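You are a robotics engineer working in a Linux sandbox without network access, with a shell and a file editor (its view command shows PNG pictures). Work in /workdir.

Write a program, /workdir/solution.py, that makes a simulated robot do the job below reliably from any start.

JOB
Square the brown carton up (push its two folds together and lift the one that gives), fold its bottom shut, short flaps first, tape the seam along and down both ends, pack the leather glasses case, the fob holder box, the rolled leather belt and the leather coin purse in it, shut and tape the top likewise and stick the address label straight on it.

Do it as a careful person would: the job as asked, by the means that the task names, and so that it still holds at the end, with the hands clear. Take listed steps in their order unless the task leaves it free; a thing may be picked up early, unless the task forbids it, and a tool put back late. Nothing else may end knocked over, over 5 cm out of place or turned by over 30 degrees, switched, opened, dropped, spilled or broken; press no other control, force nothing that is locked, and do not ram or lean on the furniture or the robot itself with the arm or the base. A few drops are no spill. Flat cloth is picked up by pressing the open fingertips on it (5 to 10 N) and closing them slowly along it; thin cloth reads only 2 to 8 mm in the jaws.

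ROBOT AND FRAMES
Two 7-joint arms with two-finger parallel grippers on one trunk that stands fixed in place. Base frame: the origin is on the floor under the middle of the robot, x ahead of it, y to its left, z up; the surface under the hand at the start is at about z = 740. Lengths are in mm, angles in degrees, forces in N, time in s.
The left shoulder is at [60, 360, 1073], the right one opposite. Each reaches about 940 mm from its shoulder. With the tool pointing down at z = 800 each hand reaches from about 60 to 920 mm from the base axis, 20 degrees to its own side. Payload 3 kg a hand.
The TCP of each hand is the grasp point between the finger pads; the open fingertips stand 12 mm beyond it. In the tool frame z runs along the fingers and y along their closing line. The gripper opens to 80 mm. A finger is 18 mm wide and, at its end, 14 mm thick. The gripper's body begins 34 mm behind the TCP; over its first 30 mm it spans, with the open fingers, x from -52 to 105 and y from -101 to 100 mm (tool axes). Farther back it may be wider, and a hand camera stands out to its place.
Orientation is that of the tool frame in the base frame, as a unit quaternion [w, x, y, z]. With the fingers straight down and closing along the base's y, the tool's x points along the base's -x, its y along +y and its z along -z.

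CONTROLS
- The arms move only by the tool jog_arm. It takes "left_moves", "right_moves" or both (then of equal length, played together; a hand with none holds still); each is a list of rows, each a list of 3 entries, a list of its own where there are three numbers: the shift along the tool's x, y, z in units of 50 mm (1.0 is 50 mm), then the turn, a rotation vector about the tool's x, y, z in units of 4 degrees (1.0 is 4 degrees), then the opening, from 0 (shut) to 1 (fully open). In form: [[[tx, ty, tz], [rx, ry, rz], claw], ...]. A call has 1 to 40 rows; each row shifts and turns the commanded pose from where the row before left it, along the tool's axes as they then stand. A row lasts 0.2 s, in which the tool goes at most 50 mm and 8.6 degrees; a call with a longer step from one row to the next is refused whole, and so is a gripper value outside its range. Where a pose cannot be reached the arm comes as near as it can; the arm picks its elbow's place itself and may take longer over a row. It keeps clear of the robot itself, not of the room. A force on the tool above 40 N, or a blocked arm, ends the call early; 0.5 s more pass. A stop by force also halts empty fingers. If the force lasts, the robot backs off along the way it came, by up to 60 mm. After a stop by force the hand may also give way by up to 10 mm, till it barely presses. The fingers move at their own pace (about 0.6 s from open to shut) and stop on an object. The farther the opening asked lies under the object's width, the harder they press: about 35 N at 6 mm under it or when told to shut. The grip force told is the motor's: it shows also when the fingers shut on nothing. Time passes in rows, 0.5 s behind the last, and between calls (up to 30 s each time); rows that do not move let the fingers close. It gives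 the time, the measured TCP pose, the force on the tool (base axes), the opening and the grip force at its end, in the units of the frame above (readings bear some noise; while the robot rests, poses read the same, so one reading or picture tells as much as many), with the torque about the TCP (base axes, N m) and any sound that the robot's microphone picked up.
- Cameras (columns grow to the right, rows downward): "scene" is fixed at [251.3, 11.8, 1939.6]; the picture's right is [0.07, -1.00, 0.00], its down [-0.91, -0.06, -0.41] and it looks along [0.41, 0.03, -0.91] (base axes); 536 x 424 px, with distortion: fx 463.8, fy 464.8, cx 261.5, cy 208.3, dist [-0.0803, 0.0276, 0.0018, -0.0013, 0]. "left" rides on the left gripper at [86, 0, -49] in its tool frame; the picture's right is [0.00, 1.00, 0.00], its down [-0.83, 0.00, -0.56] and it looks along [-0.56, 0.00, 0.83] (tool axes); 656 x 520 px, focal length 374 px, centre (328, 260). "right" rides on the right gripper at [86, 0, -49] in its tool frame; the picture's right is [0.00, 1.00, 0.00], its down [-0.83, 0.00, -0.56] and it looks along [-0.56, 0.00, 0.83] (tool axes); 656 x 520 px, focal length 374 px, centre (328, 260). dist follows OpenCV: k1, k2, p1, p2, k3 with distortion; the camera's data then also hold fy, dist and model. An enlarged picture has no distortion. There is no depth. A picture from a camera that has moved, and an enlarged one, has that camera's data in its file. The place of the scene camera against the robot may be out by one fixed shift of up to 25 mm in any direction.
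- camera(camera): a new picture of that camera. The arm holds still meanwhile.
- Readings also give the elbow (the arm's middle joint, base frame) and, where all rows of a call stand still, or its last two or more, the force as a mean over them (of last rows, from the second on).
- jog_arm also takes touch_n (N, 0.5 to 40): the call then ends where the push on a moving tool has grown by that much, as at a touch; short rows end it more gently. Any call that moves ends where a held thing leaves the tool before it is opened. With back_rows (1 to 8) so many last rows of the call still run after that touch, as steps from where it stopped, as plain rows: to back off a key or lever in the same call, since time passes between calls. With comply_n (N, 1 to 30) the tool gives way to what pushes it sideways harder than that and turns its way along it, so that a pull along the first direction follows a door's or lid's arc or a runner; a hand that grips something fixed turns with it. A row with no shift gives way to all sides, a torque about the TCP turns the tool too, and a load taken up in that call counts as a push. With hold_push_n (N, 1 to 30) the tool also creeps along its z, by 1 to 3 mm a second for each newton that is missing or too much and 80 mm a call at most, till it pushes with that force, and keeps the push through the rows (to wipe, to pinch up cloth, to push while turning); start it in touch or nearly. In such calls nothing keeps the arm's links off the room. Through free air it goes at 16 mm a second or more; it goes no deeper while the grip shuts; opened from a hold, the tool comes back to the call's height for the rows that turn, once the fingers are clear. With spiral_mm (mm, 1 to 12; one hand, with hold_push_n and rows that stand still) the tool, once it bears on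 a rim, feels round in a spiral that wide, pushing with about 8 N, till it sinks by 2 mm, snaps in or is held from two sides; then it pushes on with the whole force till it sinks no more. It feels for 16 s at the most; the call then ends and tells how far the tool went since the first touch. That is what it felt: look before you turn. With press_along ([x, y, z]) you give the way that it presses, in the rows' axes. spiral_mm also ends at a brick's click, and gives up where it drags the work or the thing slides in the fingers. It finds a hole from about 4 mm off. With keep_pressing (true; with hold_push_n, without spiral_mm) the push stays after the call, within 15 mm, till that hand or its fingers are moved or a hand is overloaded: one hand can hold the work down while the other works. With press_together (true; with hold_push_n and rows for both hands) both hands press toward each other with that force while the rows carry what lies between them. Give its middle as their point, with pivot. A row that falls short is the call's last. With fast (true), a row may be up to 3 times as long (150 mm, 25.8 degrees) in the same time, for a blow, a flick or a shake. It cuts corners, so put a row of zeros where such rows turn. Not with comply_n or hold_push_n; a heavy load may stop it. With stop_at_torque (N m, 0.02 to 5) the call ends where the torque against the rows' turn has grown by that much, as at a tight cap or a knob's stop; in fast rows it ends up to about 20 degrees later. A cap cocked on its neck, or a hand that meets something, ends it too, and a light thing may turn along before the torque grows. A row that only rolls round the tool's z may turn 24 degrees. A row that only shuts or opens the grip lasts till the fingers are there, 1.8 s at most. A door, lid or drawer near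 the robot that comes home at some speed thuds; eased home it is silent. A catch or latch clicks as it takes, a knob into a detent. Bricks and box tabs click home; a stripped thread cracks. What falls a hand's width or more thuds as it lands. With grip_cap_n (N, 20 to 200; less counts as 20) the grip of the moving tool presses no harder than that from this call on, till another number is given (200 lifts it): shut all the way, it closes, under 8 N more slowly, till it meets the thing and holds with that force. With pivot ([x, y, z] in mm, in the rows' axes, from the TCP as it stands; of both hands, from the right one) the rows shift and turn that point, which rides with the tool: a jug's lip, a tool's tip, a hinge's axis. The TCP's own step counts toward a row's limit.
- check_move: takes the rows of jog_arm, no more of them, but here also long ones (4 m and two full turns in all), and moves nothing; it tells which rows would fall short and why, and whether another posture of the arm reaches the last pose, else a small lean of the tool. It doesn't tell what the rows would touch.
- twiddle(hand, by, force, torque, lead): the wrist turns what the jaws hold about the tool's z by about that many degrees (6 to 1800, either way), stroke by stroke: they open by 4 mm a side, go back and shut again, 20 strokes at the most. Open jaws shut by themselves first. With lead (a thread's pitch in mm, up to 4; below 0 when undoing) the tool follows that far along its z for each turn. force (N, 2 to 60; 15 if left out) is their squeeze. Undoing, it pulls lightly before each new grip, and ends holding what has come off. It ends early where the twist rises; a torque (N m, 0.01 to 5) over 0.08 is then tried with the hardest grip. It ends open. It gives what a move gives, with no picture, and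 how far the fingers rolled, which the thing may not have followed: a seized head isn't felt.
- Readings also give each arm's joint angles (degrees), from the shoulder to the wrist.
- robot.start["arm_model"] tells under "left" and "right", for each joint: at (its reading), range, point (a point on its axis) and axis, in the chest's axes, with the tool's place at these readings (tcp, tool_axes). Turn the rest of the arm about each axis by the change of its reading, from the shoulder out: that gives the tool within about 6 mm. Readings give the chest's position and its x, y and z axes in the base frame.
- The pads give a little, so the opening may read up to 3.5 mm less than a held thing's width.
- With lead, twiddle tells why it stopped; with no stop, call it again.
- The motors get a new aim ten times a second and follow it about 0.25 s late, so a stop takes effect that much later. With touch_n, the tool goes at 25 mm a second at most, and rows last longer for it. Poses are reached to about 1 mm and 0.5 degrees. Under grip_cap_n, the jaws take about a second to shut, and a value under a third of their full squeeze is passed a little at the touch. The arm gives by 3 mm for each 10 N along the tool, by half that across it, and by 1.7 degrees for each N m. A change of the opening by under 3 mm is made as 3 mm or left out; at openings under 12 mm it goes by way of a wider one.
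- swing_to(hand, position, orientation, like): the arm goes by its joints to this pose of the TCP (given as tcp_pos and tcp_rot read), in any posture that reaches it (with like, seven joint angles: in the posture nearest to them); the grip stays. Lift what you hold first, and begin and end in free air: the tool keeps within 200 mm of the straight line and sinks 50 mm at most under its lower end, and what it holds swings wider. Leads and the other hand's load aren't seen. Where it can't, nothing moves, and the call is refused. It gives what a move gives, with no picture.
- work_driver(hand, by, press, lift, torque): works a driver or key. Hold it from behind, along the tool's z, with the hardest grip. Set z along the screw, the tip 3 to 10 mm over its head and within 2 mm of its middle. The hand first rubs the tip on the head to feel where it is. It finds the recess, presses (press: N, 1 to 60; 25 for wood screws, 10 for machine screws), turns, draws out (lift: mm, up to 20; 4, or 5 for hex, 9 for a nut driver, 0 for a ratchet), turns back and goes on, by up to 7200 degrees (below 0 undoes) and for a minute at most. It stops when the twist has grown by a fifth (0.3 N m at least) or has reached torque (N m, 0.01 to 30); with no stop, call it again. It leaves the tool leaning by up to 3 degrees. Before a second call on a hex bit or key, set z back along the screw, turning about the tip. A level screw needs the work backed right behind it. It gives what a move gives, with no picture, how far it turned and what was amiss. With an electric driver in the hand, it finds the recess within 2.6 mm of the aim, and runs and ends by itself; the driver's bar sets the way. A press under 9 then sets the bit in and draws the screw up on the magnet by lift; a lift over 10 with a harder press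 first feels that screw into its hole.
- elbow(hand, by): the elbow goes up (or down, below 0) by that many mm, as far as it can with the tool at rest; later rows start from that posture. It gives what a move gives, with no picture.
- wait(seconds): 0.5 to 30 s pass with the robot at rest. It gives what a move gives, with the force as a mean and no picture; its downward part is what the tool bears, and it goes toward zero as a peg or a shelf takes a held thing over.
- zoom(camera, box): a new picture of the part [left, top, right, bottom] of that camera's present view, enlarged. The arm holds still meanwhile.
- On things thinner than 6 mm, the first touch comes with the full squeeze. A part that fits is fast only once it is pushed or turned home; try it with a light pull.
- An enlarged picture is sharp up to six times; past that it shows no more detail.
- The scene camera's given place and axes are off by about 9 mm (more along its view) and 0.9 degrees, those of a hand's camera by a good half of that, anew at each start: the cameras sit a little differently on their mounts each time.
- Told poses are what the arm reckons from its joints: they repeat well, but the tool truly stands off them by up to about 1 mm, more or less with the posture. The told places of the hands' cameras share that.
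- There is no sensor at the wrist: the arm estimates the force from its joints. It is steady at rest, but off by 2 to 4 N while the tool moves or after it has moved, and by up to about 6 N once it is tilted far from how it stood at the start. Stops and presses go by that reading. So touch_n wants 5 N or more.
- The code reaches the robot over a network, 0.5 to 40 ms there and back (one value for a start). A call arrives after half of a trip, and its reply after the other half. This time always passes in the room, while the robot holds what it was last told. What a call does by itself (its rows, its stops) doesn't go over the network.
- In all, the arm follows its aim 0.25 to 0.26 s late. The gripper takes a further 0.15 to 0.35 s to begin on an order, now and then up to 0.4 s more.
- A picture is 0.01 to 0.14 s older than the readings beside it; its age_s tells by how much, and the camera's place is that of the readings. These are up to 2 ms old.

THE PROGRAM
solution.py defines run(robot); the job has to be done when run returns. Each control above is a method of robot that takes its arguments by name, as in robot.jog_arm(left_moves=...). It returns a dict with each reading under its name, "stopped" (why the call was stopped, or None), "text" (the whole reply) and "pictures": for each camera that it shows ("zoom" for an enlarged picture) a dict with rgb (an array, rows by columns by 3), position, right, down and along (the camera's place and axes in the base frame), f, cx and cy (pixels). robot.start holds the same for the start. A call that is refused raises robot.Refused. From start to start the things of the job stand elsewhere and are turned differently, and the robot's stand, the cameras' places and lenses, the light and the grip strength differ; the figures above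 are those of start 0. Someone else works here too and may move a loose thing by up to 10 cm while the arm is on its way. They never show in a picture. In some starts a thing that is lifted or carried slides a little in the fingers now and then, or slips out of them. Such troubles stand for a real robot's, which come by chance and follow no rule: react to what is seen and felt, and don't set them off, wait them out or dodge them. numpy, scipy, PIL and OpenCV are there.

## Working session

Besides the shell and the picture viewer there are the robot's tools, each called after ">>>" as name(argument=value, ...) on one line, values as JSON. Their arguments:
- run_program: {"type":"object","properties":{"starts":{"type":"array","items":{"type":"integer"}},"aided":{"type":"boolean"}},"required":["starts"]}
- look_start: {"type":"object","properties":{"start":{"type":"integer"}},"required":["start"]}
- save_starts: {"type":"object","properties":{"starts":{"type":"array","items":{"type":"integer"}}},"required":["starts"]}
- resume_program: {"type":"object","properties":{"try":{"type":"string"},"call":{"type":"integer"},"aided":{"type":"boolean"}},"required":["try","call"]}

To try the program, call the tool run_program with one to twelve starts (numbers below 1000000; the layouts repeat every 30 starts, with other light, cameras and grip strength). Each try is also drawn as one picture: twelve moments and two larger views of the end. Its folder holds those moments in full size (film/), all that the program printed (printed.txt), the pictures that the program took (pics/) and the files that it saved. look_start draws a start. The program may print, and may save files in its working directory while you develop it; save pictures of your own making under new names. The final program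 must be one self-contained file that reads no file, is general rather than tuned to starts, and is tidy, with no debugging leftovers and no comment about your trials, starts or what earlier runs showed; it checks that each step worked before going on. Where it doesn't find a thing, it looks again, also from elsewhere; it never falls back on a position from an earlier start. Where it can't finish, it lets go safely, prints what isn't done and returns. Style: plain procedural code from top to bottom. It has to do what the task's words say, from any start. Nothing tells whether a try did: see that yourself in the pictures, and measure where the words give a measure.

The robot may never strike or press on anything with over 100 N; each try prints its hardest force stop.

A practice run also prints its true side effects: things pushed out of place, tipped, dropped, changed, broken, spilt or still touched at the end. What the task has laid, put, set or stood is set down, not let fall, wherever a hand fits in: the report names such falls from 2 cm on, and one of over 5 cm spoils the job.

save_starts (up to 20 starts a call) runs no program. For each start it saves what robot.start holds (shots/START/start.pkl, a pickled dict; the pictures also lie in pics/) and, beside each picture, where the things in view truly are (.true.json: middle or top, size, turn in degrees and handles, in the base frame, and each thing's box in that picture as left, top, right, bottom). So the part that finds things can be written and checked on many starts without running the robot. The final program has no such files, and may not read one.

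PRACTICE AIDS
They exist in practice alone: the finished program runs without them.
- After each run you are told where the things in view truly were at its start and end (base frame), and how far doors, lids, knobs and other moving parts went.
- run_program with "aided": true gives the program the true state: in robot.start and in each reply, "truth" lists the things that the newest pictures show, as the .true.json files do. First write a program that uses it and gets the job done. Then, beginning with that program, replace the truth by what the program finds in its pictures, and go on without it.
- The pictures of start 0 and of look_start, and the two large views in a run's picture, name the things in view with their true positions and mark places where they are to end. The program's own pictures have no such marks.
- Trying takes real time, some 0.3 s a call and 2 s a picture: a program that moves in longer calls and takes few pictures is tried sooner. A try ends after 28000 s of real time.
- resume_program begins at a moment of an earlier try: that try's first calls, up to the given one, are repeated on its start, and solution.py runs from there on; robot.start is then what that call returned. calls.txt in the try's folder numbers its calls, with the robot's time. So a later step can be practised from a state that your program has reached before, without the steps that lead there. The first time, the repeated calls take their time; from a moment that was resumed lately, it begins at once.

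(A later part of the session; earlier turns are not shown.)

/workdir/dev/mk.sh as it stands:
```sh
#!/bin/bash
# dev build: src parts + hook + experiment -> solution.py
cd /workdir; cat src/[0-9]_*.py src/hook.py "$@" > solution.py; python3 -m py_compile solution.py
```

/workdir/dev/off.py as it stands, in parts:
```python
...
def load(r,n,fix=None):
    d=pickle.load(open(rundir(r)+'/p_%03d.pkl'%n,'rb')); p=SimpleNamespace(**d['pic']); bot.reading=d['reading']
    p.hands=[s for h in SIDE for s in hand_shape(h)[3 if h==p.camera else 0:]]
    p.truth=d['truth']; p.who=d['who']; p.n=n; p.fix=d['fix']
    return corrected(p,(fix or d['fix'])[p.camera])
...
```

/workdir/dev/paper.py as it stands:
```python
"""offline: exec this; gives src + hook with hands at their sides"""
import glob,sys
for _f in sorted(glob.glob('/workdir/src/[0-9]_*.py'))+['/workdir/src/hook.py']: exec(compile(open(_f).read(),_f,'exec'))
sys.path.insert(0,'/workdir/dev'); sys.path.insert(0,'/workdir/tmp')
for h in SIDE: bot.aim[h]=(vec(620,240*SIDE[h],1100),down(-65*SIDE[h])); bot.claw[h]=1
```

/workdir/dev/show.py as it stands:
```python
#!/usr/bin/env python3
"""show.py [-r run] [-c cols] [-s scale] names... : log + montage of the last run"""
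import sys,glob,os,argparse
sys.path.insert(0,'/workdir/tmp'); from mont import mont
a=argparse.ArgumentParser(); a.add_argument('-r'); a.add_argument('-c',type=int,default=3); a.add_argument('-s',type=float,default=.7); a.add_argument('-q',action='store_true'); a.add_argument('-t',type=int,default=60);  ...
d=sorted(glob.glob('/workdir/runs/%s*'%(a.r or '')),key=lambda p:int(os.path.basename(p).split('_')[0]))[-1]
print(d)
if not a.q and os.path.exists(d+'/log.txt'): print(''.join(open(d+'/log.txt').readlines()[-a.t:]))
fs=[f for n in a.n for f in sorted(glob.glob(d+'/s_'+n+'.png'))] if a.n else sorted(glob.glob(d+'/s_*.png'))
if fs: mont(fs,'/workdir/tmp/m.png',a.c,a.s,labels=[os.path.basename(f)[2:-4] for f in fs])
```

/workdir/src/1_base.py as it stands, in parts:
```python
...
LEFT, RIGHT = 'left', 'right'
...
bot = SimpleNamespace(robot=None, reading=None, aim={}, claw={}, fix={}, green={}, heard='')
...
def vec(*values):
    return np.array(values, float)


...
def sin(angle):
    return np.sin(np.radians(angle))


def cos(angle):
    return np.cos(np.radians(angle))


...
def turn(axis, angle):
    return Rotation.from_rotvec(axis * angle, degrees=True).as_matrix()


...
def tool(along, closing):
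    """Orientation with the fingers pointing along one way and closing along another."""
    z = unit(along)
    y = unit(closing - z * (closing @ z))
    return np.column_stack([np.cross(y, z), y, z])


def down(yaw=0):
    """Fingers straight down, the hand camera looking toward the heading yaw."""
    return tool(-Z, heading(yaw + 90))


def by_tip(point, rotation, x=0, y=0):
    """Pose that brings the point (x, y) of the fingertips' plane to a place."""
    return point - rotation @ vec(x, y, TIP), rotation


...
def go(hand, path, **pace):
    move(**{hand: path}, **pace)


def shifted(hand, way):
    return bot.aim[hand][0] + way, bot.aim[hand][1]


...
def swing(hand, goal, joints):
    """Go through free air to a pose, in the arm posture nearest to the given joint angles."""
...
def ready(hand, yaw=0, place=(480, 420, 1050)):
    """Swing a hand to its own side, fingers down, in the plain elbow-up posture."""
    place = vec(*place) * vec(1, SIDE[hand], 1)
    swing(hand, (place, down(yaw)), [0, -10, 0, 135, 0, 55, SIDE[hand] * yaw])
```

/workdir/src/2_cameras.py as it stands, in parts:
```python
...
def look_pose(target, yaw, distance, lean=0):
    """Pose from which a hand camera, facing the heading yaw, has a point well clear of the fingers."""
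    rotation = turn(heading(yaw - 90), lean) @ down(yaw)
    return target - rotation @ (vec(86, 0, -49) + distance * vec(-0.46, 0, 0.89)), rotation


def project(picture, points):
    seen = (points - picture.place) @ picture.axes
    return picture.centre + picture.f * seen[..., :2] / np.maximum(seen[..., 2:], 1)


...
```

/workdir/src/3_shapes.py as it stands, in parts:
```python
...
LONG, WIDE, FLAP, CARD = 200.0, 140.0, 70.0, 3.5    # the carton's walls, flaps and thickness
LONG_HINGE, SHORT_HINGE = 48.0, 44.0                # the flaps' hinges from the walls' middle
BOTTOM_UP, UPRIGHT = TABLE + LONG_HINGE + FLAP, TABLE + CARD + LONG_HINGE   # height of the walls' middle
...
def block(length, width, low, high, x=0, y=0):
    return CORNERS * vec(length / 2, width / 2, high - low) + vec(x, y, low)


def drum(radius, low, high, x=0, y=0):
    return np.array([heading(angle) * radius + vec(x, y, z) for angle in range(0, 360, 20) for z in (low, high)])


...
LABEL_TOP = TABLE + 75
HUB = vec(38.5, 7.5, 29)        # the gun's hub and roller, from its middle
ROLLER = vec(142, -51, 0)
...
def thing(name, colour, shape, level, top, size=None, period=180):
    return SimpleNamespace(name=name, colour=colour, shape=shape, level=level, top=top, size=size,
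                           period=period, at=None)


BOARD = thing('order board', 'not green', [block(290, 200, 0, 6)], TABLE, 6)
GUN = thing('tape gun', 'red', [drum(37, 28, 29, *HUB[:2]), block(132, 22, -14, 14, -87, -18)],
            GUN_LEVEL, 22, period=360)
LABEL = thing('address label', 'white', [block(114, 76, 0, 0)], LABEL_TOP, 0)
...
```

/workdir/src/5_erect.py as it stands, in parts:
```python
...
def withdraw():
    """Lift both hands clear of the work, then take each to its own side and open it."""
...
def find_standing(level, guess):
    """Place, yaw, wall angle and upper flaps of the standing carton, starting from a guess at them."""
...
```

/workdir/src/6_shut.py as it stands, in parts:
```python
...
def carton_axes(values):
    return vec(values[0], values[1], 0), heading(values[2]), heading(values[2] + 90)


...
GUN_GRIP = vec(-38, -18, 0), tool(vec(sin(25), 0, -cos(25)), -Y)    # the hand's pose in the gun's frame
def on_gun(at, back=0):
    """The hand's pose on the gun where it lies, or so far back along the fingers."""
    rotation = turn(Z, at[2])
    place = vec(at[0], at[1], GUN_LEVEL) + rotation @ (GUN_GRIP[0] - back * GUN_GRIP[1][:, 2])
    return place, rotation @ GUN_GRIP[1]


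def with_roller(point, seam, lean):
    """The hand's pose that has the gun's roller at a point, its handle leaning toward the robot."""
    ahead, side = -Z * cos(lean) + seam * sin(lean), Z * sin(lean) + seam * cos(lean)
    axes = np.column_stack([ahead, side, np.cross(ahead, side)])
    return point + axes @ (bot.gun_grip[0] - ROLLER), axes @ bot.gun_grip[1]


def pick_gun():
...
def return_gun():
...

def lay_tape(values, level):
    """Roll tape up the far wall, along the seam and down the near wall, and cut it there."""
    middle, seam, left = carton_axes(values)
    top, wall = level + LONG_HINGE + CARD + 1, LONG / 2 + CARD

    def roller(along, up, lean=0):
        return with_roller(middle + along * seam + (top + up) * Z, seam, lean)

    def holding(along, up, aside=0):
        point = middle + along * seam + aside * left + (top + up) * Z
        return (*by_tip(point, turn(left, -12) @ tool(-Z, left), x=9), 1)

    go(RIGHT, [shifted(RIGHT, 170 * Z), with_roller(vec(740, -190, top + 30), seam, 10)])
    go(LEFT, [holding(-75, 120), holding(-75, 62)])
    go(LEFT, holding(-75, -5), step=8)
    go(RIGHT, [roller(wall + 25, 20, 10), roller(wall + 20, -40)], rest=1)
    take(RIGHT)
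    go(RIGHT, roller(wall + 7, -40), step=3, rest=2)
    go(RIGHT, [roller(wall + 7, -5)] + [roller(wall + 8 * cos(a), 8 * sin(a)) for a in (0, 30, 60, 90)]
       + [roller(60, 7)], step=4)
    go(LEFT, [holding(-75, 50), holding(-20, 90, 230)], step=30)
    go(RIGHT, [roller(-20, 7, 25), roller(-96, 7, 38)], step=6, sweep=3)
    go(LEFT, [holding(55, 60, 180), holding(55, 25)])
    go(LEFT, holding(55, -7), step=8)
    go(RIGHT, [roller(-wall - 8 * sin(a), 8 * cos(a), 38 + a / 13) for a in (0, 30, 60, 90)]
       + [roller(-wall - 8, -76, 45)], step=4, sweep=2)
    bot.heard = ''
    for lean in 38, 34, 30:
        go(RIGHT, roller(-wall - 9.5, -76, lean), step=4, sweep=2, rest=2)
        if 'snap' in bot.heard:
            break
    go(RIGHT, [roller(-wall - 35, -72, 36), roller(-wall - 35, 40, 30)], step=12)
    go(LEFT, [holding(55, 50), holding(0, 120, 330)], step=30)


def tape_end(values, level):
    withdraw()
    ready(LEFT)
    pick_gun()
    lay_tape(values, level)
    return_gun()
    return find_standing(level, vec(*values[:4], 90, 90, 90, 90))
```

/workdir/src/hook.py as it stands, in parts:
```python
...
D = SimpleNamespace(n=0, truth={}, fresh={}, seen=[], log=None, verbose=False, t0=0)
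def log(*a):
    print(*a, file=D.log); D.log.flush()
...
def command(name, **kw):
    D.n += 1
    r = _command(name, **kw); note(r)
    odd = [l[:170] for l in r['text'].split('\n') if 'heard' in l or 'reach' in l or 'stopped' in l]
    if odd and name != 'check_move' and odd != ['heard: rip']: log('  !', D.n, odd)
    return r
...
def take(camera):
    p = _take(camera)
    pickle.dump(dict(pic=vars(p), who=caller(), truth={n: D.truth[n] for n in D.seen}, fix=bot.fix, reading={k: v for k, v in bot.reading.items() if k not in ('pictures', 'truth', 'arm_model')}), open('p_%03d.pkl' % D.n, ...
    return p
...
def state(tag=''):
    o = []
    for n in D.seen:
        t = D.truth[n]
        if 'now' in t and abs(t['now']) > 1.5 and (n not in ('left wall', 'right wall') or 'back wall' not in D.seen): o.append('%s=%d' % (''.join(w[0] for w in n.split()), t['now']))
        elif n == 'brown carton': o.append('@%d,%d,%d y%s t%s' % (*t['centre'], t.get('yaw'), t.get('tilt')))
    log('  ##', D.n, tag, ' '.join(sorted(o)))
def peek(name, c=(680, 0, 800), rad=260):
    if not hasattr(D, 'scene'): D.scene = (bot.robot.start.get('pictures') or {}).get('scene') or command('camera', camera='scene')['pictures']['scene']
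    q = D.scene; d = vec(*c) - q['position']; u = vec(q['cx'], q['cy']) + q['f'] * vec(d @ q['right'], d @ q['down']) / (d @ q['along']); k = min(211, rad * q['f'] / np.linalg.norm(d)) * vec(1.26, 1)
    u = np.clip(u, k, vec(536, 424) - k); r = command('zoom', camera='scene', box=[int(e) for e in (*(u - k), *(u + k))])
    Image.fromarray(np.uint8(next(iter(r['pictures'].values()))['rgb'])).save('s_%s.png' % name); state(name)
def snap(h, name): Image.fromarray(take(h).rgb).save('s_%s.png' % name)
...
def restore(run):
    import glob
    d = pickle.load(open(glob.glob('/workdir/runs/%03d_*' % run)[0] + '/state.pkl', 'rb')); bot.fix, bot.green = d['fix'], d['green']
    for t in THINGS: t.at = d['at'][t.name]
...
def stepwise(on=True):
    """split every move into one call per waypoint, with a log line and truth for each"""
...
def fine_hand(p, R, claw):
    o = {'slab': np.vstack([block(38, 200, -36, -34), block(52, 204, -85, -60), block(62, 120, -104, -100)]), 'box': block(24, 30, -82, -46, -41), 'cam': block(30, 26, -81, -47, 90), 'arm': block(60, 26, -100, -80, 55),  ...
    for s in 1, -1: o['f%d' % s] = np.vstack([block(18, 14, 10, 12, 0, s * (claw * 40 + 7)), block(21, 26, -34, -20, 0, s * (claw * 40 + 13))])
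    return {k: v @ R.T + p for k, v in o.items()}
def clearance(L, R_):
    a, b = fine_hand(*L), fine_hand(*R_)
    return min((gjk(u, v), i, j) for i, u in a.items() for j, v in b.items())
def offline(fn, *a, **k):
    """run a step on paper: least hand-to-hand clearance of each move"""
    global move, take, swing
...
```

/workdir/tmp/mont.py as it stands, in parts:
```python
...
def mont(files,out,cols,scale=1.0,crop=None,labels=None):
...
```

```bash
cd /workdir; python3 - <<'E'
import re
s=open('src/3_shapes.py').read()
s=s.replace("""HUB = vec(38.5, 7.5, 29) ""","""HUB = vec(35.3, 9.1, 29) """)
s=s.replace("""GUN = thing('tape gun', 'red', [drum(37, 28, 29, *HUB[:2]), block(132, 22, -14, 14, -87, -18)],
            GUN_LEVEL, 22, period=360)""","""HANDLE = np.vstack([block(130, 22.3, -9, 9, -87.3, -17.3), block(124, 14.3, -14, 14, -87.3, -17.3)])
GUN = thing('tape gun', 'red', [drum(36.7, 28, 29, *HUB[:2]), HANDLE], GUN_LEVEL, 22, period=360)""")
open('src/3_shapes.py','w').write(s)
s=open('src/6_shut.py').read()
a=s.index('def lay_tape'); b=s.index('def tape_end')
s=s[:a]+'''def lay_tape(values, level):
    """Roll tape up the far wall, along the seam and down the near wall, and cut it there."""
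    middle, seam, left = carton_axes(values)
    top, wall = level + LONG_HINGE + CARD + 1, LONG / 2 + CARD

    def roller(along, up, lean=0):
        return with_roller(middle + along * seam + (top + up) * Z, seam, lean)

    def on_both(up, claw, aside=0):
        point = middle - 70 * seam + aside * left + (top + up) * Z
        return (*by_tip(point, turn(left, -12) @ tool(-Z, left), x=9), claw)

    def beside(up, aside=0):
        point = middle - 10 * seam + (52 + aside) * left + (top + up) * Z
        return (*by_tip(point, tool(-Z * cos(30) - left * sin(30), seam), x=9), 1)

    go(RIGHT, [shifted(RIGHT, 170 * Z), with_roller(vec(740, -190, top + 30), seam, 10)])
    go(LEFT, [on_both(120, 0.85), on_both(62, 0.85)])
    go(LEFT, [on_both(8, 0.85), on_both(-2, 0.45), on_both(-12, 0.45)], step=6, rest=1)
    go(RIGHT, [roller(wall + 25, 20, 10), roller(wall + 20, -40)], rest=1)
    take(RIGHT)
    go(RIGHT, roller(wall + 7.5, -40), step=3, rest=2)
    go(RIGHT, [roller(wall + along, up) for along, up in ((7.5, 0), (8, 8), (2, 13), (-6, 11), (-15, 8), (-45, 7))], step=4)
    go(LEFT, [on_both(40, 0.45), on_both(70, 1, 200), beside(60, 120), beside(20)], step=30)
    go(LEFT, beside(-11), step=6, rest=1)
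    go(RIGHT, [roller(-20, 7, 25), roller(-96, 7, 38)], step=6, sweep=3)
    go(RIGHT, [roller(-wall - 8 * sin(a), 8 * cos(a), 38 + a / 13) for a in (0, 30, 60, 90)]
       + [roller(-wall - 8, -76, 45)], step=4, sweep=2)
    bot.heard = ''
    for lean in 41, 38, 34, 30:
        go(RIGHT, roller(-wall - 9.5, -76, lean), step=4, sweep=2, rest=2)
        if 'snap' in bot.heard:
            break
    go(RIGHT, [roller(-wall - 35, -72, 36), roller(-wall - 35, 40, 30)], step=12)
    go(LEFT, [beside(40), beside(120, 200)], step=30)


'''+s[b:]
open('src/6_shut.py','w').write(s)
E
cat > tmp/p1.py <<'E'
exec(open('/workdir/dev/paper.py').read())
bot.gun_grip=GUN_GRIP; GUN.at=vec(722,-252,3)
for lv in BOTTOM_UP,UPRIGHT:
    bot.aim[LEFT]=(vec(480,420,1050),down(0)); bot.aim[RIGHT]=on_gun(GUN.at,-0)
    offline(lay_tape,vec(654,-36,2,90),lv); print()
E
python3 tmp/p1.py
cat > dev/x3.py <<'E'
def main():
    restore(61)
    v=vec(654,-36,2,90,40,90,45,90)
    withdraw(); ready(LEFT); pick_gun()
    stepwise(2)
    lay_tape(v,BOTTOM_UP); peek('taped')
    stepwise(False); D.verbose=True
    return_gun(); peek('gun')
    v=find_standing(BOTTOM_UP, vec(*v[:4], 90, 90, 90, 90))
E
dev/mk.sh dev/x3.py
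```

```text
(no output)
```

```bash
cd /workdir; python3 - <<'E'
s=open('src/hook.py').read()
s=s.replace("""    a, b = fine_hand(*L), fine_hand(*R_)
""","""    a, b = fine_hand(*L), fine_hand(*R_)
    if getattr(D, 'gun', 0):
        for k, v in dict(roll=drum(56, -29, 29, *HUB[:2]), handle=HANDLE, head=block(120, 50, -29, 29, 95, -40)).items(): b[k] = (v - GUN_GRIP[0]) @ GUN_GRIP[1] @ R_[1].T + R_[0]
""")
open('src/hook.py','w').write(s)
E
sed -i 's/^bot.gun_grip=GUN_GRIP;/D.gun=1; bot.gun_grip=GUN_GRIP;/' tmp/p1.py; python3 tmp/p1.py; dev/mk.sh dev/x3.py
```

```text
lay_tape:155 gap 7 L.f1 R.head at 4.00
lay_tape:156 gap 7 L.f1 R.head at 0.75
lay_tape:157 gap 0 L.box R.head at 0.50
lay_tape:158 gap 13 L.f-1 R.head at 0.25
lay_tape:162 gap 22 L.slab R.roll at 1.00
lay_tape:162 gap 20 L.f-1 R.roll at 1.00
lay_tape:162 gap 16 L.f-1 R.roll at 1.00
lay_tape:162 gap 13 L.f-1 R.roll at 1.00
lay_tape:165 gap 17 L.f-1 R.roll at 0.25
lay_tape:166 gap 22 L.slab R.head at 0.25

lay_tape:155 gap 7 L.f1 R.head at 4.00
lay_tape:156 gap 7 L.f1 R.head at 0.75
lay_tape:157 gap 0 L.box R.head at 0.50
lay_tape:158 gap 13 L.f-1 R.head at 0.25
lay_tape:162 gap 22 L.slab R.roll at 1.00
lay_tape:162 gap 20 L.f-1 R.roll at 1.00
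lay_tape:162 gap 16 L.f-1 R.roll at 1.00
lay_tape:162 gap 13 L.f-1 R.roll at 1.00
lay_tape:165 gap 17 L.f-1 R.roll at 0.25
lay_tape:166 gap 22 L.slab R.head at 0.25
```

```bash
cd /workdir; sed -n '150,168p' src/6_shut.py | cut -c1-110 | cat -n | sed 's/^ *//'
```

```text
1	    go(LEFT, [on_both(8, 0.85), on_both(-2, 0.45), on_both(-12, 0.45)], step=6, rest=1)
2	    go(RIGHT, [roller(wall + 25, 20, 10), roller(wall + 20, -40)], rest=1)
3	    take(RIGHT)
4	    go(RIGHT, roller(wall + 7.5, -40), step=3, rest=2)
5	    go(RIGHT, [roller(wall + along, up) for along, up in ((7.5, 0), (8, 8), (2, 13), (-6, 11), (-15, 8), (-45,
6	    go(LEFT, [on_both(40, 0.45), on_both(70, 1, 200), beside(60, 120), beside(20)], step=30)
7	    go(LEFT, beside(-11), step=6, rest=1)
8	    go(RIGHT, [roller(-20, 7, 25), roller(-96, 7, 38)], step=6, sweep=3)
9	    go(RIGHT, [roller(-wall - 8 * sin(a), 8 * cos(a), 38 + a / 13) for a in (0, 30, 60, 90)]
10	       + [roller(-wall - 8, -76, 45)], step=4, sweep=2)
11	    bot.heard = ''
12	    for lean in 41, 38, 34, 30:
13	        go(RIGHT, roller(-wall - 9.5, -76, lean), step=4, sweep=2, rest=2)
14	        if 'snap' in bot.heard:
15	            break
16	    go(RIGHT, [roller(-wall - 35, -72, 36), roller(-wall - 35, 40, 30)], step=12)
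17	    go(LEFT, [beside(40), beside(120, 200)], step=30)
18	
19	
```

```bash
cd /workdir; sed -i 's/point = middle - 10 \* seam + (52 + aside) \* left/point = middle - 10 * seam + (62 + aside) * left/; s/tool(-Z \* cos(30) - left \* sin(30), seam), x=9), 1)/tool(-Z * cos(33) - left * sin(33), seam), x=9), 1)/' src/6_shut.py; python3 tmp/p1.py | head -10; dev/mk.sh dev/x3.py
```

```text
lay_tape:155 gap 18 L.f1 R.head at 4.00
lay_tape:156 gap 18 L.f1 R.head at 0.25
lay_tape:157 gap 13 L.box R.head at 0.50
lay_tape:158 gap 22 L.f-1 R.head at 4.25
lay_tape:162 gap 32 L.f-1 R.roll at 1.00
lay_tape:162 gap 29 L.f-1 R.roll at 1.00
lay_tape:162 gap 25 L.f-1 R.roll at 1.00
lay_tape:162 gap 22 L.f-1 R.roll at 1.00
lay_tape:165 gap 26 L.f-1 R.roll at 0.25
lay_tape:166 gap 35 L.slab R.head at 0.25
```

>>> resume_program(try="065_start4", call=131, aided=true)

```text
start 4: the program ran to its end; ended at 365 s after 97 calls; force stops 0; side effects: none; picture: runs/066_start4/film.png
truly, at the start (base frame, mm): brown carton middle [712.0, 93.0, 742.0], turned -81.0 degrees; leather glasses case middle [825.0, 335.0, 761.0], turned -93.0 degrees; brown carton inside top [670.0, 86.0, 813.0], turned -81.0 degrees; fob holder box middle [730.0, 335.0, 763.0], turned -86.0 degrees; rolled leather belt middle [635.0, 385.0, 760.0], turned 120.0 degrees; leather coin purse middle [638.0, 285.0, 757.0], turned -2.0 degrees; address label middle [773.0, -411.0, 815.0], turned -112.0 degrees; brown carton back bottom flap middle [650.0, -58.0, 751.0], turned to 0.0 degrees (shut 90.0, open 0.0); brown carton right bottom flap middle [659.0, -88.0, 744.0], turned to -0.0 degrees (shut 90.0, open 0.0); brown carton back wall middle [733.0, -46.0, 751.0], turned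 to 178.0 degrees (shut 90.0, open 0.0); red tape gun middle [725.0, -253.0, 769.0], turned 3.0 degrees; brown carton front bottom flap middle [629.0, 80.0, 742.0], turned to 0.0 degrees (shut 90.0, open 0.0); brown carton left bottom flap middle [628.0, 110.0, 748.0], turned to 0.0 degrees (shut 90.0, open 0.0); brown carton back top flap middle [816.0, -33.0, 751.0], turned to 0.0 degrees (shut 90.0, open 0.0); brown carton left wall middle [707.0, 122.0, 748.0], turned to 2.0 degrees (shut 90.0, open 0.0)
truly, at the end (base frame, mm): brown carton middle [665.0, 34.0, 859.0], turned -171.0 degrees; leather glasses case middle [825.0, 335.0, 761.0], turned -93.0 degrees; brown carton inside top [675.0, -37.0, 901.0], turned -171.0 degrees; fob holder box middle [730.0, 335.0, 763.0], turned -86.0 degrees; rolled leather belt middle [635.0, 385.0, 760.0], turned 120.0 degrees; leather coin purse middle [638.0, 285.0, 757.0], turned -2.0 degrees; address label middle [773.0, -411.0, 815.0], turned -112.0 degrees; brown carton front bottom flap middle [670.0, -2.0, 907.0], turned to 90.3 degrees (shut 90.0, open 0.0); brown carton back bottom flap middle [681.0, -73.0, 907.0], turned to 90.3 degrees (shut 90.0, open 0.0); brown carton right bottom flap middle [610.0, -47.0, 903.0], turned to 90.0 degrees (shut 90.0, open 0.0); brown carton left bottom flap middle [741.0, -28.0, 903.0], turned to 90.0 degrees (shut 90.0, open 0.0); brown carton back wall middle [686.0, -109.0, 859.0], turned to 90.1 degrees (shut 90.0, open 0.0); brown carton right wall middle [575.0, -53.0, 859.0], turned to 89.9 degrees (shut 90.0, open 0.0); brown carton left wall middle [776.0, -22.0, 859.0], turned to 89.9 degrees (shut 90.0, open 0.0); brown carton front top flap middle [665.0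, 33.0, 775.0], turned to 1.4 degrees (shut 90.0, open 0.0); brown carton right top flap middle [575.0, -53.0, 779.0], turned to 0.1 degrees (shut 90.0, open 0.0)
truly, parts that move: brown carton back bottom flap turns from 90 (shut) to 0 (open) degrees: 0 at the start, -1 to 90.3 on the way, 90.3 at the end; brown carton right bottom flap turns from 90 (shut) to 0 (open) degrees: -0 at the start, -0 to 121.1 on the way, 90 at the end; brown carton back wall turns from 90 (shut) to 0 (open) degrees: 178 at the start, 45 to 178 on the way, 90.1 at the end; brown carton front bottom flap turns from 90 (shut) to 0 (open) degrees: 0 at the start, -1.5 to 90.3 on the way, 90.3 at the end; brown carton left bottom flap turns from 90 (shut) to 0 (open) degrees: 0 at the start, 0 to 117.8 on the way, 90 at the end; brown carton back top flap turns from 90 (shut) to 0 (open) degrees: 0 at the start, -0.8 to 2.4 on the way, 0.3 at the end; brown carton left wall turns from 90 (shut) to 0 (open) degrees: 2 at the start, 2 to 135 on the way, 89.9 at the end; brown carton right wall turns from 90 (shut) to 0 (open) degrees: 38.1 at the start, 38.1 to 135 on the way, 89.9 at the end
```

```bash
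cd /workdir; python3 dev/show.py -t 90 | cut -c1-130
```

```text
/workdir/runs/066_start4
  see 5 tape gun [ 725.  -252.7    2.7] q1.6 err [ 0.   0.3 -0.3]
12 lay_tape:872 r (687 -273 988) e(-1 -0 -1) F(0 1 -6) o22 
  ## 13  @652,36,859 y-178.0 t90 bbf=39 bw=90 fbf=45 lbf=86 rbf=86
14 lay_tape:872 r (742 -191 1123) e(1 -1 -0) F(2 4 -3) o22 
  ## 15  @652,36,859 y-178.0 t90 bbf=39 bw=90 fbf=45 lbf=86 rbf=86
16 lay_tape:873 l (590 -39 1044) e(-0 -1 -0) F(-0 2 -0) o68 
  ## 17  @652,36,859 y-178.0 t90 bbf=39 bw=90 fbf=45 lbf=86 rbf=86
18 lay_tape:873 l (590 -39 986) e(0 -1 0) F(-1 1 1) o68 
  ## 19  @652,36,859 y-178.0 t90 bbf=39 bw=90 fbf=45 lbf=86 rbf=86
20 lay_tape:874 l (591 -39 936) e(1 -1 4) F(-0 1 10) o67 
  ## 21  @652,36,859 y-178.0 t90 bbf=70 bw=90 fbf=71 lbf=88 rbf=88
22 lay_tape:874 l (591 -39 926) e(1 -1 4) F(-0 3 10) o36 
  ## 23  @652,36,859 y-178.0 t90 bbf=86 bw=90 fbf=86 lbf=89 rbf=89
24 lay_tape:874 l (591 -40 922) e(1 -2 10) F(-2 3 20) o36 
  ## 25  @652,35,859 y-178.0 t90 bbf=90 btf=2 bw=90 fbf=90 lbf=90 rbf=90
26 lay_tape:875 r (783 -31 1114) e(-0 0 1) F(5 4 -2) o22 
  ## 27  @652,35,859 y-178.0 t90 bbf=90 btf=2 bw=90 fbf=90 lbf=90 rbf=90
28 lay_tape:875 r (810 -30 1051) e(-1 0 0) F(1 3 -2) o22 
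  ## 29  @652,34,859 y-178.0 t90 bbf=90 btf=2 bw=90 fbf=90 lbf=90 rbf=90
31 lay_tape:877 r (800 -31 1052) e(2 -0 2) F(5 3 -2) o22 
  ## 32  @652,34,859 y-178.0 t90 bbf=90 btf=2 bw=90 fbf=90 lbf=90 rbf=90
33 lay_tape:878 r (798 -31 1092) e(1 -0 1) F(3 3 -2) o22 
  ## 34  @652,34,859 y-178.0 t90 bbf=90 btf=2 bw=90 fbf=90 lbf=90 rbf=90
35 lay_tape:878 r (799 -31 1098) e(0 -0 -1) F(2 3 -3) o22 
  ## 36  @652,34,859 y-178.0 t90 bbf=90 btf=2 bw=90 fbf=90 lbf=90 rbf=90
37 lay_tape:878 r (793 -32 1104) e(1 -0 0) F(3 3 -2) o22 
  ## 38  @652,34,859 y-178.0 t90 bbf=90 btf=2 bw=90 fbf=90 lbf=90 rbf=90
39 lay_tape:878 r (784 -32 1102) e(0 -0 0) F(3 3 -2) o22 
  ## 40  @652,34,859 y-178.0 t90 bbf=90 btf=2 bw=90 fbf=90 lbf=90 rbf=90
41 lay_tape:878 r (776 -32 1100) e(0 0 2) F(4 2 2) o22 
  ## 42  @652,34,859 y-178.0 t90 bbf=90 btf=2 bw=90 fbf=90 lbf=90 rbf=90
  ! 43 ['heard: rip, rip']
43 lay_tape:878 r (745 -32 1100) e(-1 0 3) F(4 4 7) o22 
  ## 44  @652,34,859 y-178.0 t90 bbf=90 btf=2 bw=90 fbf=90 lbf=90 rbf=90
45 lay_tape:879 l (591 -38 964) e(0 -0 -0) F(0 1 -0) o36 
  ## 46  @652,36,859 y-178.0 t90 bbf=90 bw=90 fbf=90 lbf=90 rbf=90
47 lay_tape:879 l (583 162 994) e(-0 0 -0) F(-0 -1 -0) o80 
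  ## 48  @652,36,859 y-178.0 t90 bbf=90 bw=90 fbf=90 lbf=90 rbf=90
49 lay_tape:879 l (638 144 986) e(0 -0 0) F(0 0 0) o80 
  ## 50  @652,36,859 y-178.0 t90 bbf=90 bw=90 fbf=90 lbf=90 rbf=90
51 lay_tape:879 l (642 25 945) e(1 -0 -1) F(1 1 0) o80 
  ## 52  @652,36,859 y-178.0 t90 bbf=90 bw=90 fbf=90 lbf=90 rbf=90
53 lay_tape:880 l (642 24 924) e(0 -1 10) F(-4 2 21) o80 
  ## 54  @652,35,859 y-178.0 t90 bbf=90 bw=90 fbf=90 lbf=90 rbf=90
  ! 55 ['heard: rip, rip, rip, rip']
55 lay_tape:881 r (587 -39 1097) e(-1 -0 2) F(4 2 5) o22 
  ## 56  @652,35,859 y-178.0 t90 bbf=90 bw=90 fbf=90 lbf=90 rbf=90
  ! 57 ['heard: rip, rip']
57 lay_tape:881 r (472 -43 1081) e(-1 -0 2) F(3 2 4) o22 
  ## 58  @652,35,859 y-178.0 t90 bbf=90 bw=90 fbf=90 lbf=90 rbf=90
59 lay_tape:882 r (466 -42 1082) e(0 0 1) F(1 3 -2) o22 
  ## 60  @652,35,859 y-178.0 t90 bbf=90 bw=90 fbf=90 lbf=90 rbf=90
61 lay_tape:882 r (456 -42 1077) e(0 0 1) F(3 2 -2) o22 
  ## 62  @652,35,859 y-178.0 t90 bbf=90 bw=90 fbf=90 lbf=90 rbf=90
63 lay_tape:882 r (446 -43 1070) e(0 0 1) F(4 3 -0) o22 
  ## 64  @652,35,859 y-178.0 t90 bbf=90 bw=90 fbf=90 lbf=90 rbf=90
65 lay_tape:882 r (439 -43 1062) e(0 0 1) F(2 3 1) o22 
  ## 66  @652,35,859 y-178.0 t90 bbf=90 bw=90 fbf=90 lbf=90 rbf=90
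67 lay_tape:882 r (438 -44 986) e(-1 0 1) F(0 3 -4) o22 
  ## 68  @652,35,859 y-178.0 t90 bbf=90 bw=90 fbf=90 lbf=90 rbf=90
69 lay_tape:886 r (446 -43 994) e(-2 0 2) F(-7 2 1) o22 
  ## 70  @653,36,859 y-178.0 t90 bbf=90 bw=90 fbf=90 lbf=90 rbf=90
71 lay_tape:886 r (452 -43 999) e(-4 0 3) F(-8 1 1) o22 
  ## 72  @655,37,859 y-178.0 t90 bbf=90 bw=90 fbf=90 lbf=90 rbf=90
73 lay_tape:886 r (462 -42 1006) e(-6 1 4) F(-17 -1 10) o22 
  ## 74  @656,38,859 y-177.0 t90 bbf=90 bw=90 fbf=90 ftf=2 lbf=90 rbf=90
75 lay_tape:886 r (473 -41 1014) e(-7 1 7) F(-20 1 16) o22 
  ## 76  @658,40,859 y-177.0 t90 bbf=90 bw=90 fbf=90 ftf=3 lbf=90 rbf=90
77 lay_tape:889 r (436 -44 1004) e(-0 -0 1) F(3 2 -3) o22 
  ## 78  @656,38,859 y-177.0 t90 bbf=90 bw=90 fbf=90 ftf=2 lbf=90 rbf=90
79 lay_tape:889 r (454 -43 1123) e(-0 -0 1) F(3 2 -3) o22 
  ## 80  @656,38,859 y-177.0 t90 bbf=90 bw=90 fbf=90 ftf=2 lbf=90 rbf=90
81 lay_tape:890 l (642 25 965) e(0 0 -1) F(1 1 -1) o80 
  ## 82  @654,38,859 y-177.0 t90 bbf=90 bw=90 fbf=90 ftf=1 lbf=90 rbf=90
83 lay_tape:890 l (635 224 1046) e(-0 -0 0) F(0 -0 0) o80 
  ## 84  @654,38,859 y-177.0 t90 bbf=90 fbf=90 ftf=1 lbf=90 lw=89 rbf=90 rw=89
  ## 86 taped @654,38,859 y-177.0 t90 bbf=90 fbf=90 ftf=1 lbf=90 lw=89 rbf=90 rw=89
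  ! 87 ['heard: snap']
87 return_gun:849 r (673 -250 1061) e(0 -0 1) F(2 3 -2) o22 
88 return_gun:850 r (688 -273 790) e(0 -1 0) F(1 1 -4) o22 
89 return_gun:851 r (688 -271 770) e(0 1 1) F(1 0 -1) o22 
90 return_gun:852 r (688 -272 769) e(0 1 0) F(1 -0 2) o48 
91 return_gun:853 r (637 -275 877) e(-0 0 -1) F(0 1 -1) o48 
  ## 92 gun @665,34,859 y-171.0 t90 bbf=90 bw=90 fbf=90 rbf=90
93 withdraw:500 l (635 239 1060) e(-0 -1 0) F(0 -2 -2) o80 
93 withdraw:500 r (638 -275 1061) e(0 -0 1) F(1 0 -1) o80 
  see 97 standing [676 -39   9  89  90  90  84  90] q1.7 err [ 0.1 -1.1] yaw -0.1 ang 90 bb=90 fb=90 lb=90 rb=90
real s 147 robot s 365 calls 97
```

View /workdir/tmp/m.png

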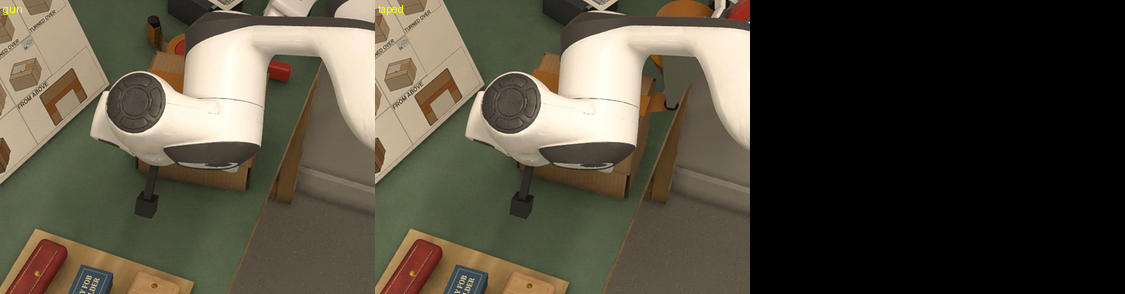

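```bash
cd /workdir; cat > tmp/g1.py <<'E'
exec(open('/workdir/dev/off.py').read())
ims=[]
for r,n,zz in (66,5,29),(61,19,29),(61,21,29):
    p=load(r,n); t=p.truth['red tape gun']; G=turn(Z,t['yaw']); c=vec(*t['centre'])
    xs=np.arange(-40,170,.25); ys=np.arange(75,-80,-.25)
    g=np.stack(np.meshgrid(xs,ys,[zz-4]),-1)[:,:,0]@G.T+c
    im=cv2.remap(p.rgb,np.float32(project(p,g)),None,cv2.INTER_CUBIC)
    P=lambda x,y:(int((x+40)*4),int((75-y)*4))
    cv2.circle(im,P(35.3,9.1),55*4,(0,255,255),1); cv2.circle(im,P(142,-51),48,(0,255,255),1); cv2.circle(im,P(130,-26.5),4,(0,255,255),1)
    ims.append(Image.fromarray(im)); print(t)
mont(ims,'tmp/m.png',2,.9)
E
python3 tmp/g1.py
```

```text
{'name': 'red tape gun', 'centre': [725.0, -253.0, 769.0], 'size': [307.0, 125.0, 58.0], 'yaw': 3.0, 'tilt': 0, 'foot_top_z': [740.0, 798.0], 'handles': [[633.0, -275.0, 769.0]]}
{'name': 'red tape gun', 'centre': [725.0, -253.0, 769.0], 'size': [307.0, 125.0, 58.0], 'yaw': 3.0, 'tilt': 0, 'foot_top_z': [740.0, 798.0], 'handles': [[633.0, -275.0, 769.0]]}
{'name': 'red tape gun', 'centre': [725.0, -253.0, 769.0], 'size': [307.0, 125.0, 58.0], 'yaw': 3.0, 'tilt': 0, 'foot_top_z': [740.0, 798.0], 'handles': [[633.0, -275.0, 769.0]]}
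```

View /workdir/tmp/m.png

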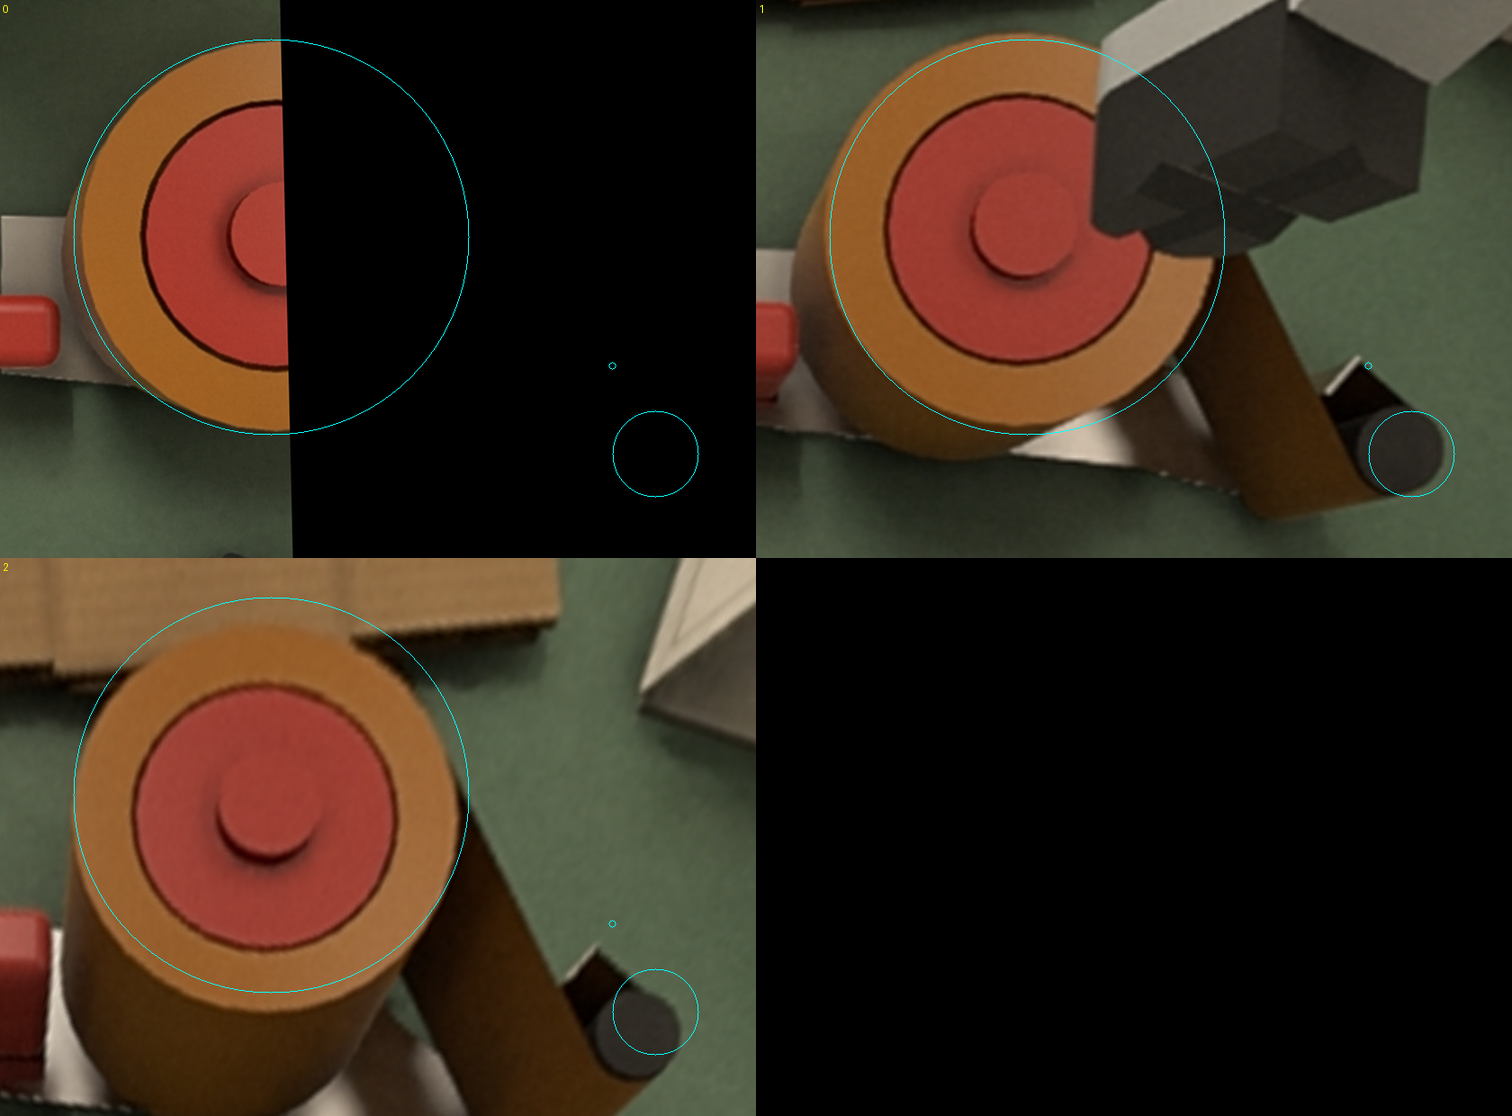

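```bash
cd /workdir; cat > dev/x3.py <<'E'
def main():
    restore(66); GUN.at=vec(725,-252.7,2.7); bot.gun_grip=GUN_GRIP; D.verbose=True
    v=vec(654,-36,2,90,40,90,45,90); level=BOTTOM_UP
    middle, seam, left = carton_axes(v)
    top, wall = level + LONG_HINGE + CARD + 1, LONG / 2 + CARD
    def roller(along, up, lean=0):
        return with_roller(middle + along * seam + (top + up) * Z, seam, lean)
    go(RIGHT, roller(-wall-8,-40,45),step=4,rest=2)
    go(RIGHT, roller(-wall-8,-68,45),step=4,rest=2)
    for lean in 43,41,39,37,35,33,31:
        go(RIGHT, roller(-wall - 9.5, -68, lean), step=4, sweep=2, rest=2); command('camera',camera='scene'); state(str(lean))
        if 'snap' in bot.heard: break
    go(RIGHT, [roller(-wall - 35, -64, 36), roller(-wall - 35, 40, 30)], step=12)
    go(LEFT, [shifted(LEFT,50*Z),shifted(LEFT,vec(0,200,120))])
    return_gun()
    withdraw(); ready(RIGHT)
    swing(LEFT, look_pose(middle-100*seam+870*Z,0,260,lean=35),[0,-10,0,135,0,55,0]); snap(LEFT,'near')
    go(LEFT, look_pose(middle+900*Z,0,330)); snap(LEFT,'top')
    swing(LEFT, look_pose(middle+100*seam+870*Z,-135,300,lean=20),[0,10,0,115,0,55,-135]); snap(LEFT,'far')
    log(v); find_standing(BOTTOM_UP, vec(*v[:4], 90, 90, 90, 90))
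E
dev/mk.sh dev/x3.py; grep -n "" runs/066_start4/calls.txt | sed -n '190,200p' | cut -c1-100
```

```text
190:190 322.4 s jog_arm
191:191 322.4 s camera
192:192 323.5 s jog_arm
193:193 323.5 s camera
194:194 324.6 s jog_arm
195:195 324.6 s camera
196:196 325.7 s jog_arm
197:197 325.7 s camera
198:198 330.3 s jog_arm
199:199 330.3 s camera
200:200 331.8 s jog_arm
```

>>> resume_program(try="066_start4", call=196, aided=true)

```text
start 4: the program ran to its end; ended at 373 s after 32 calls; force stops 0; side effects: none; picture: runs/067_start4/film.png
truly, at the start (base frame, mm): brown carton middle [712.0, 93.0, 742.0], turned -81.0 degrees; leather glasses case middle [825.0, 335.0, 761.0], turned -93.0 degrees; brown carton inside top [670.0, 86.0, 813.0], turned -81.0 degrees; fob holder box middle [730.0, 335.0, 763.0], turned -86.0 degrees; rolled leather belt middle [635.0, 385.0, 760.0], turned 120.0 degrees; leather coin purse middle [638.0, 285.0, 757.0], turned -2.0 degrees; address label middle [773.0, -411.0, 815.0], turned -112.0 degrees; brown carton back bottom flap middle [650.0, -58.0, 751.0], turned to 0.0 degrees (shut 90.0, open 0.0); brown carton right bottom flap middle [659.0, -88.0, 744.0], turned to -0.0 degrees (shut 90.0, open 0.0); brown carton back wall middle [733.0, -46.0, 751.0], turned to 178.0 degrees (shut 90.0, open 0.0); red tape gun middle [725.0, -253.0, 769.0], turned 3.0 degrees; brown carton front bottom flap middle [629.0, 80.0, 742.0], turned to 0.0 degrees (shut 90.0, open 0.0); brown carton left bottom flap middle [628.0, 110.0, 748.0], turned to 0.0 degrees (shut 90.0, open 0.0); brown carton back top flap middle [816.0, -33.0, 751.0], turned to 0.0 degrees (shut 90.0, open 0.0); brown carton left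 wall middle [707.0, 122.0, 748.0], turned to 2.0 degrees (shut 90.0, open 0.0)
truly, at the end (base frame, mm): brown carton middle [666.0, 29.0, 859.0], turned -169.0 degrees; leather glasses case middle [825.0, 335.0, 761.0], turned -93.0 degrees; brown carton inside top [679.0, -42.0, 901.0], turned -169.0 degrees; fob holder box middle [730.0, 335.0, 763.0], turned -86.0 degrees; rolled leather belt middle [635.0, 385.0, 760.0], turned 120.0 degrees; leather coin purse middle [638.0, 285.0, 757.0], turned -2.0 degrees; address label middle [773.0, -411.0, 815.0], turned -112.0 degrees; brown carton right bottom flap middle [614.0, -54.0, 903.0], turned to 90.0 degrees (shut 90.0, open 0.0); brown carton front bottom flap middle [673.0, -6.0, 907.0], turned to 90.3 degrees (shut 90.0, open 0.0); brown carton back bottom flap middle [686.0, -77.0, 907.0], turned to 90.3 degrees (shut 90.0, open 0.0); brown carton right wall middle [579.0, -61.0, 859.0], turned to 89.9 degrees (shut 90.0, open 0.0); brown carton left bottom flap middle [744.0, -29.0, 903.0], turned to 90.0 degrees (shut 90.0, open 0.0); brown carton back wall middle [693.0, -112.0, 859.0], turned to 90.1 degrees (shut 90.0, open 0.0); brown carton left wall middle [779.0, -22.0, 859.0], turned to 89.9 degrees (shut 90.0, open 0.0); brown carton right top flap middle [579.0, -61.0, 779.0], turned to 0.1 degrees (shut 90.0, open 0.0); brown carton front top flap middle [666.0, 28.0, 775.0], turned to 1.3 degrees (shut 90.0, open 0.0)
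truly, parts that move: brown carton back bottom flap turns from 90 (shut) to 0 (open) degrees: 0 at the start, 0 to 90.3 on the way, 90.3 at the end; brown carton right bottom flap turns from 90 (shut) to 0 (open) degrees: -0 at the start, -0 to 90 on the way, 90 at the end; brown carton back wall turns from 90 (shut) to 0 (open) degrees: 178 at the start, 90.1 to 178 on the way, 90.1 at the end; brown carton front bottom flap turns from 90 (shut) to 0 (open) degrees: 0 at the start, 0 to 90.3 on the way, 90.3 at the end; brown carton left bottom flap turns from 90 (shut) to 0 (open) degrees: 0 at the start, 0 to 90 on the way, 90 at the end; brown carton back top flap turns from 90 (shut) to 0 (open) degrees: 0 at the start, 0 to 2.4 on the way, 0.4 at the end; brown carton left wall turns from 90 (shut) to 0 (open) degrees: 2 at the start, 2 to 89.9 on the way, 89.9 at the end; brown carton right wall turns from 90 (shut) to 0 (open) degrees: 89.5 at the start, 89.5 to 89.9 on the way, 89.9 at the end
```

```bash
cd /workdir; python3 dev/show.py -t 90 -s .8| cut -c1-130
```

```text
/workdir/runs/067_start4
  ! 1 ['heard: rip, rip']
1 main:1059 r (438 -44 1019) e(-1 -0 -2) F(-2 4 -3) o22 
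2 main:1060 r (438 -44 992) e(-0 -1 -1) F(-2 3 -2) o22 
3 main:1062 r (443 -44 996) e(1 -1 -1) F(-1 2 -3) o22 
  ## 4 43 @652,35,859 y-178.0 t90 bbf=90 bw=90 fbf=90 lbf=90 rbf=90
5 main:1062 r (447 -43 1000) e(-1 0 -0) F(-5 4 0) o22 
  ## 6 41 @653,36,859 y-178.0 t90 bbf=90 bw=90 fbf=90 lbf=90 rbf=90
7 main:1062 r (452 -43 1004) e(-1 0 1) F(-7 1 1) o22 
  ## 8 39 @653,36,859 y-178.0 t90 bbf=90 bw=90 fbf=90 lbf=90 rbf=90
9 main:1062 r (456 -43 1007) e(-3 -0 1) F(-10 1 3) o22 
  ## 10 37 @654,37,859 y-178.0 t90 bbf=90 bw=90 fbf=90 lbf=90 rbf=90
11 main:1062 r (461 -42 1010) e(-4 0 2) F(-10 2 5) o22 
  ## 12 35 @655,37,859 y-178.0 t90 bbf=90 bw=90 fbf=90 lbf=90 rbf=90
13 main:1062 r (466 -42 1014) e(-4 0 2) F(-14 1 9) o22 
  ## 14 33 @656,38,859 y-177.0 t90 bbf=90 bw=90 fbf=90 ftf=1 lbf=90 rbf=90
15 main:1062 r (472 -42 1017) e(-5 1 3) F(-18 0 13) o22 
  ## 16 31 @656,38,859 y-177.0 t90 bbf=90 bw=90 fbf=90 ftf=1 lbf=90 rbf=90
17 main:1064 r (454 -43 1122) e(-1 0 -1) F(2 3 -2) o22 
18 main:1065 l (642 224 1035) e(-0 -0 -9) F(1 -0 -2) o80 
  ! 19 ['heard: snap']
19 return_gun:849 r (674 -249 1060) e(1 1 -0) F(3 2 -2) o22 
20 return_gun:850 r (690 -272 790) e(2 0 1) F(0 2 -3) o22 
21 return_gun:851 r (690 -272 770) e(2 1 0) F(0 0 -4) o22 
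22 return_gun:852 r (690 -272 770) e(2 0 0) F(-0 0 -0) o48 
23 return_gun:853 r (639 -274 878) e(2 0 0) F(-0 2 -1) o48 
24 withdraw:500 l (643 240 1051) e(1 0 -9) F(0 -2 -2) o80 
24 withdraw:500 r (638 -275 1060) e(1 -0 0) F(-0 0 -0) o80 
28 main:1069 l (588 -35 1144) e(-0 1 -0) F(-0 1 1) o80 
FAILED swing_to was refused: it found no way there; nothing moved
  ## 32 fail @666,29,859 y-169.0 t90 bbf=90 bw=90 fbf=90 lbf=90 rbf=90
real s 52 robot s 373 calls 32
```

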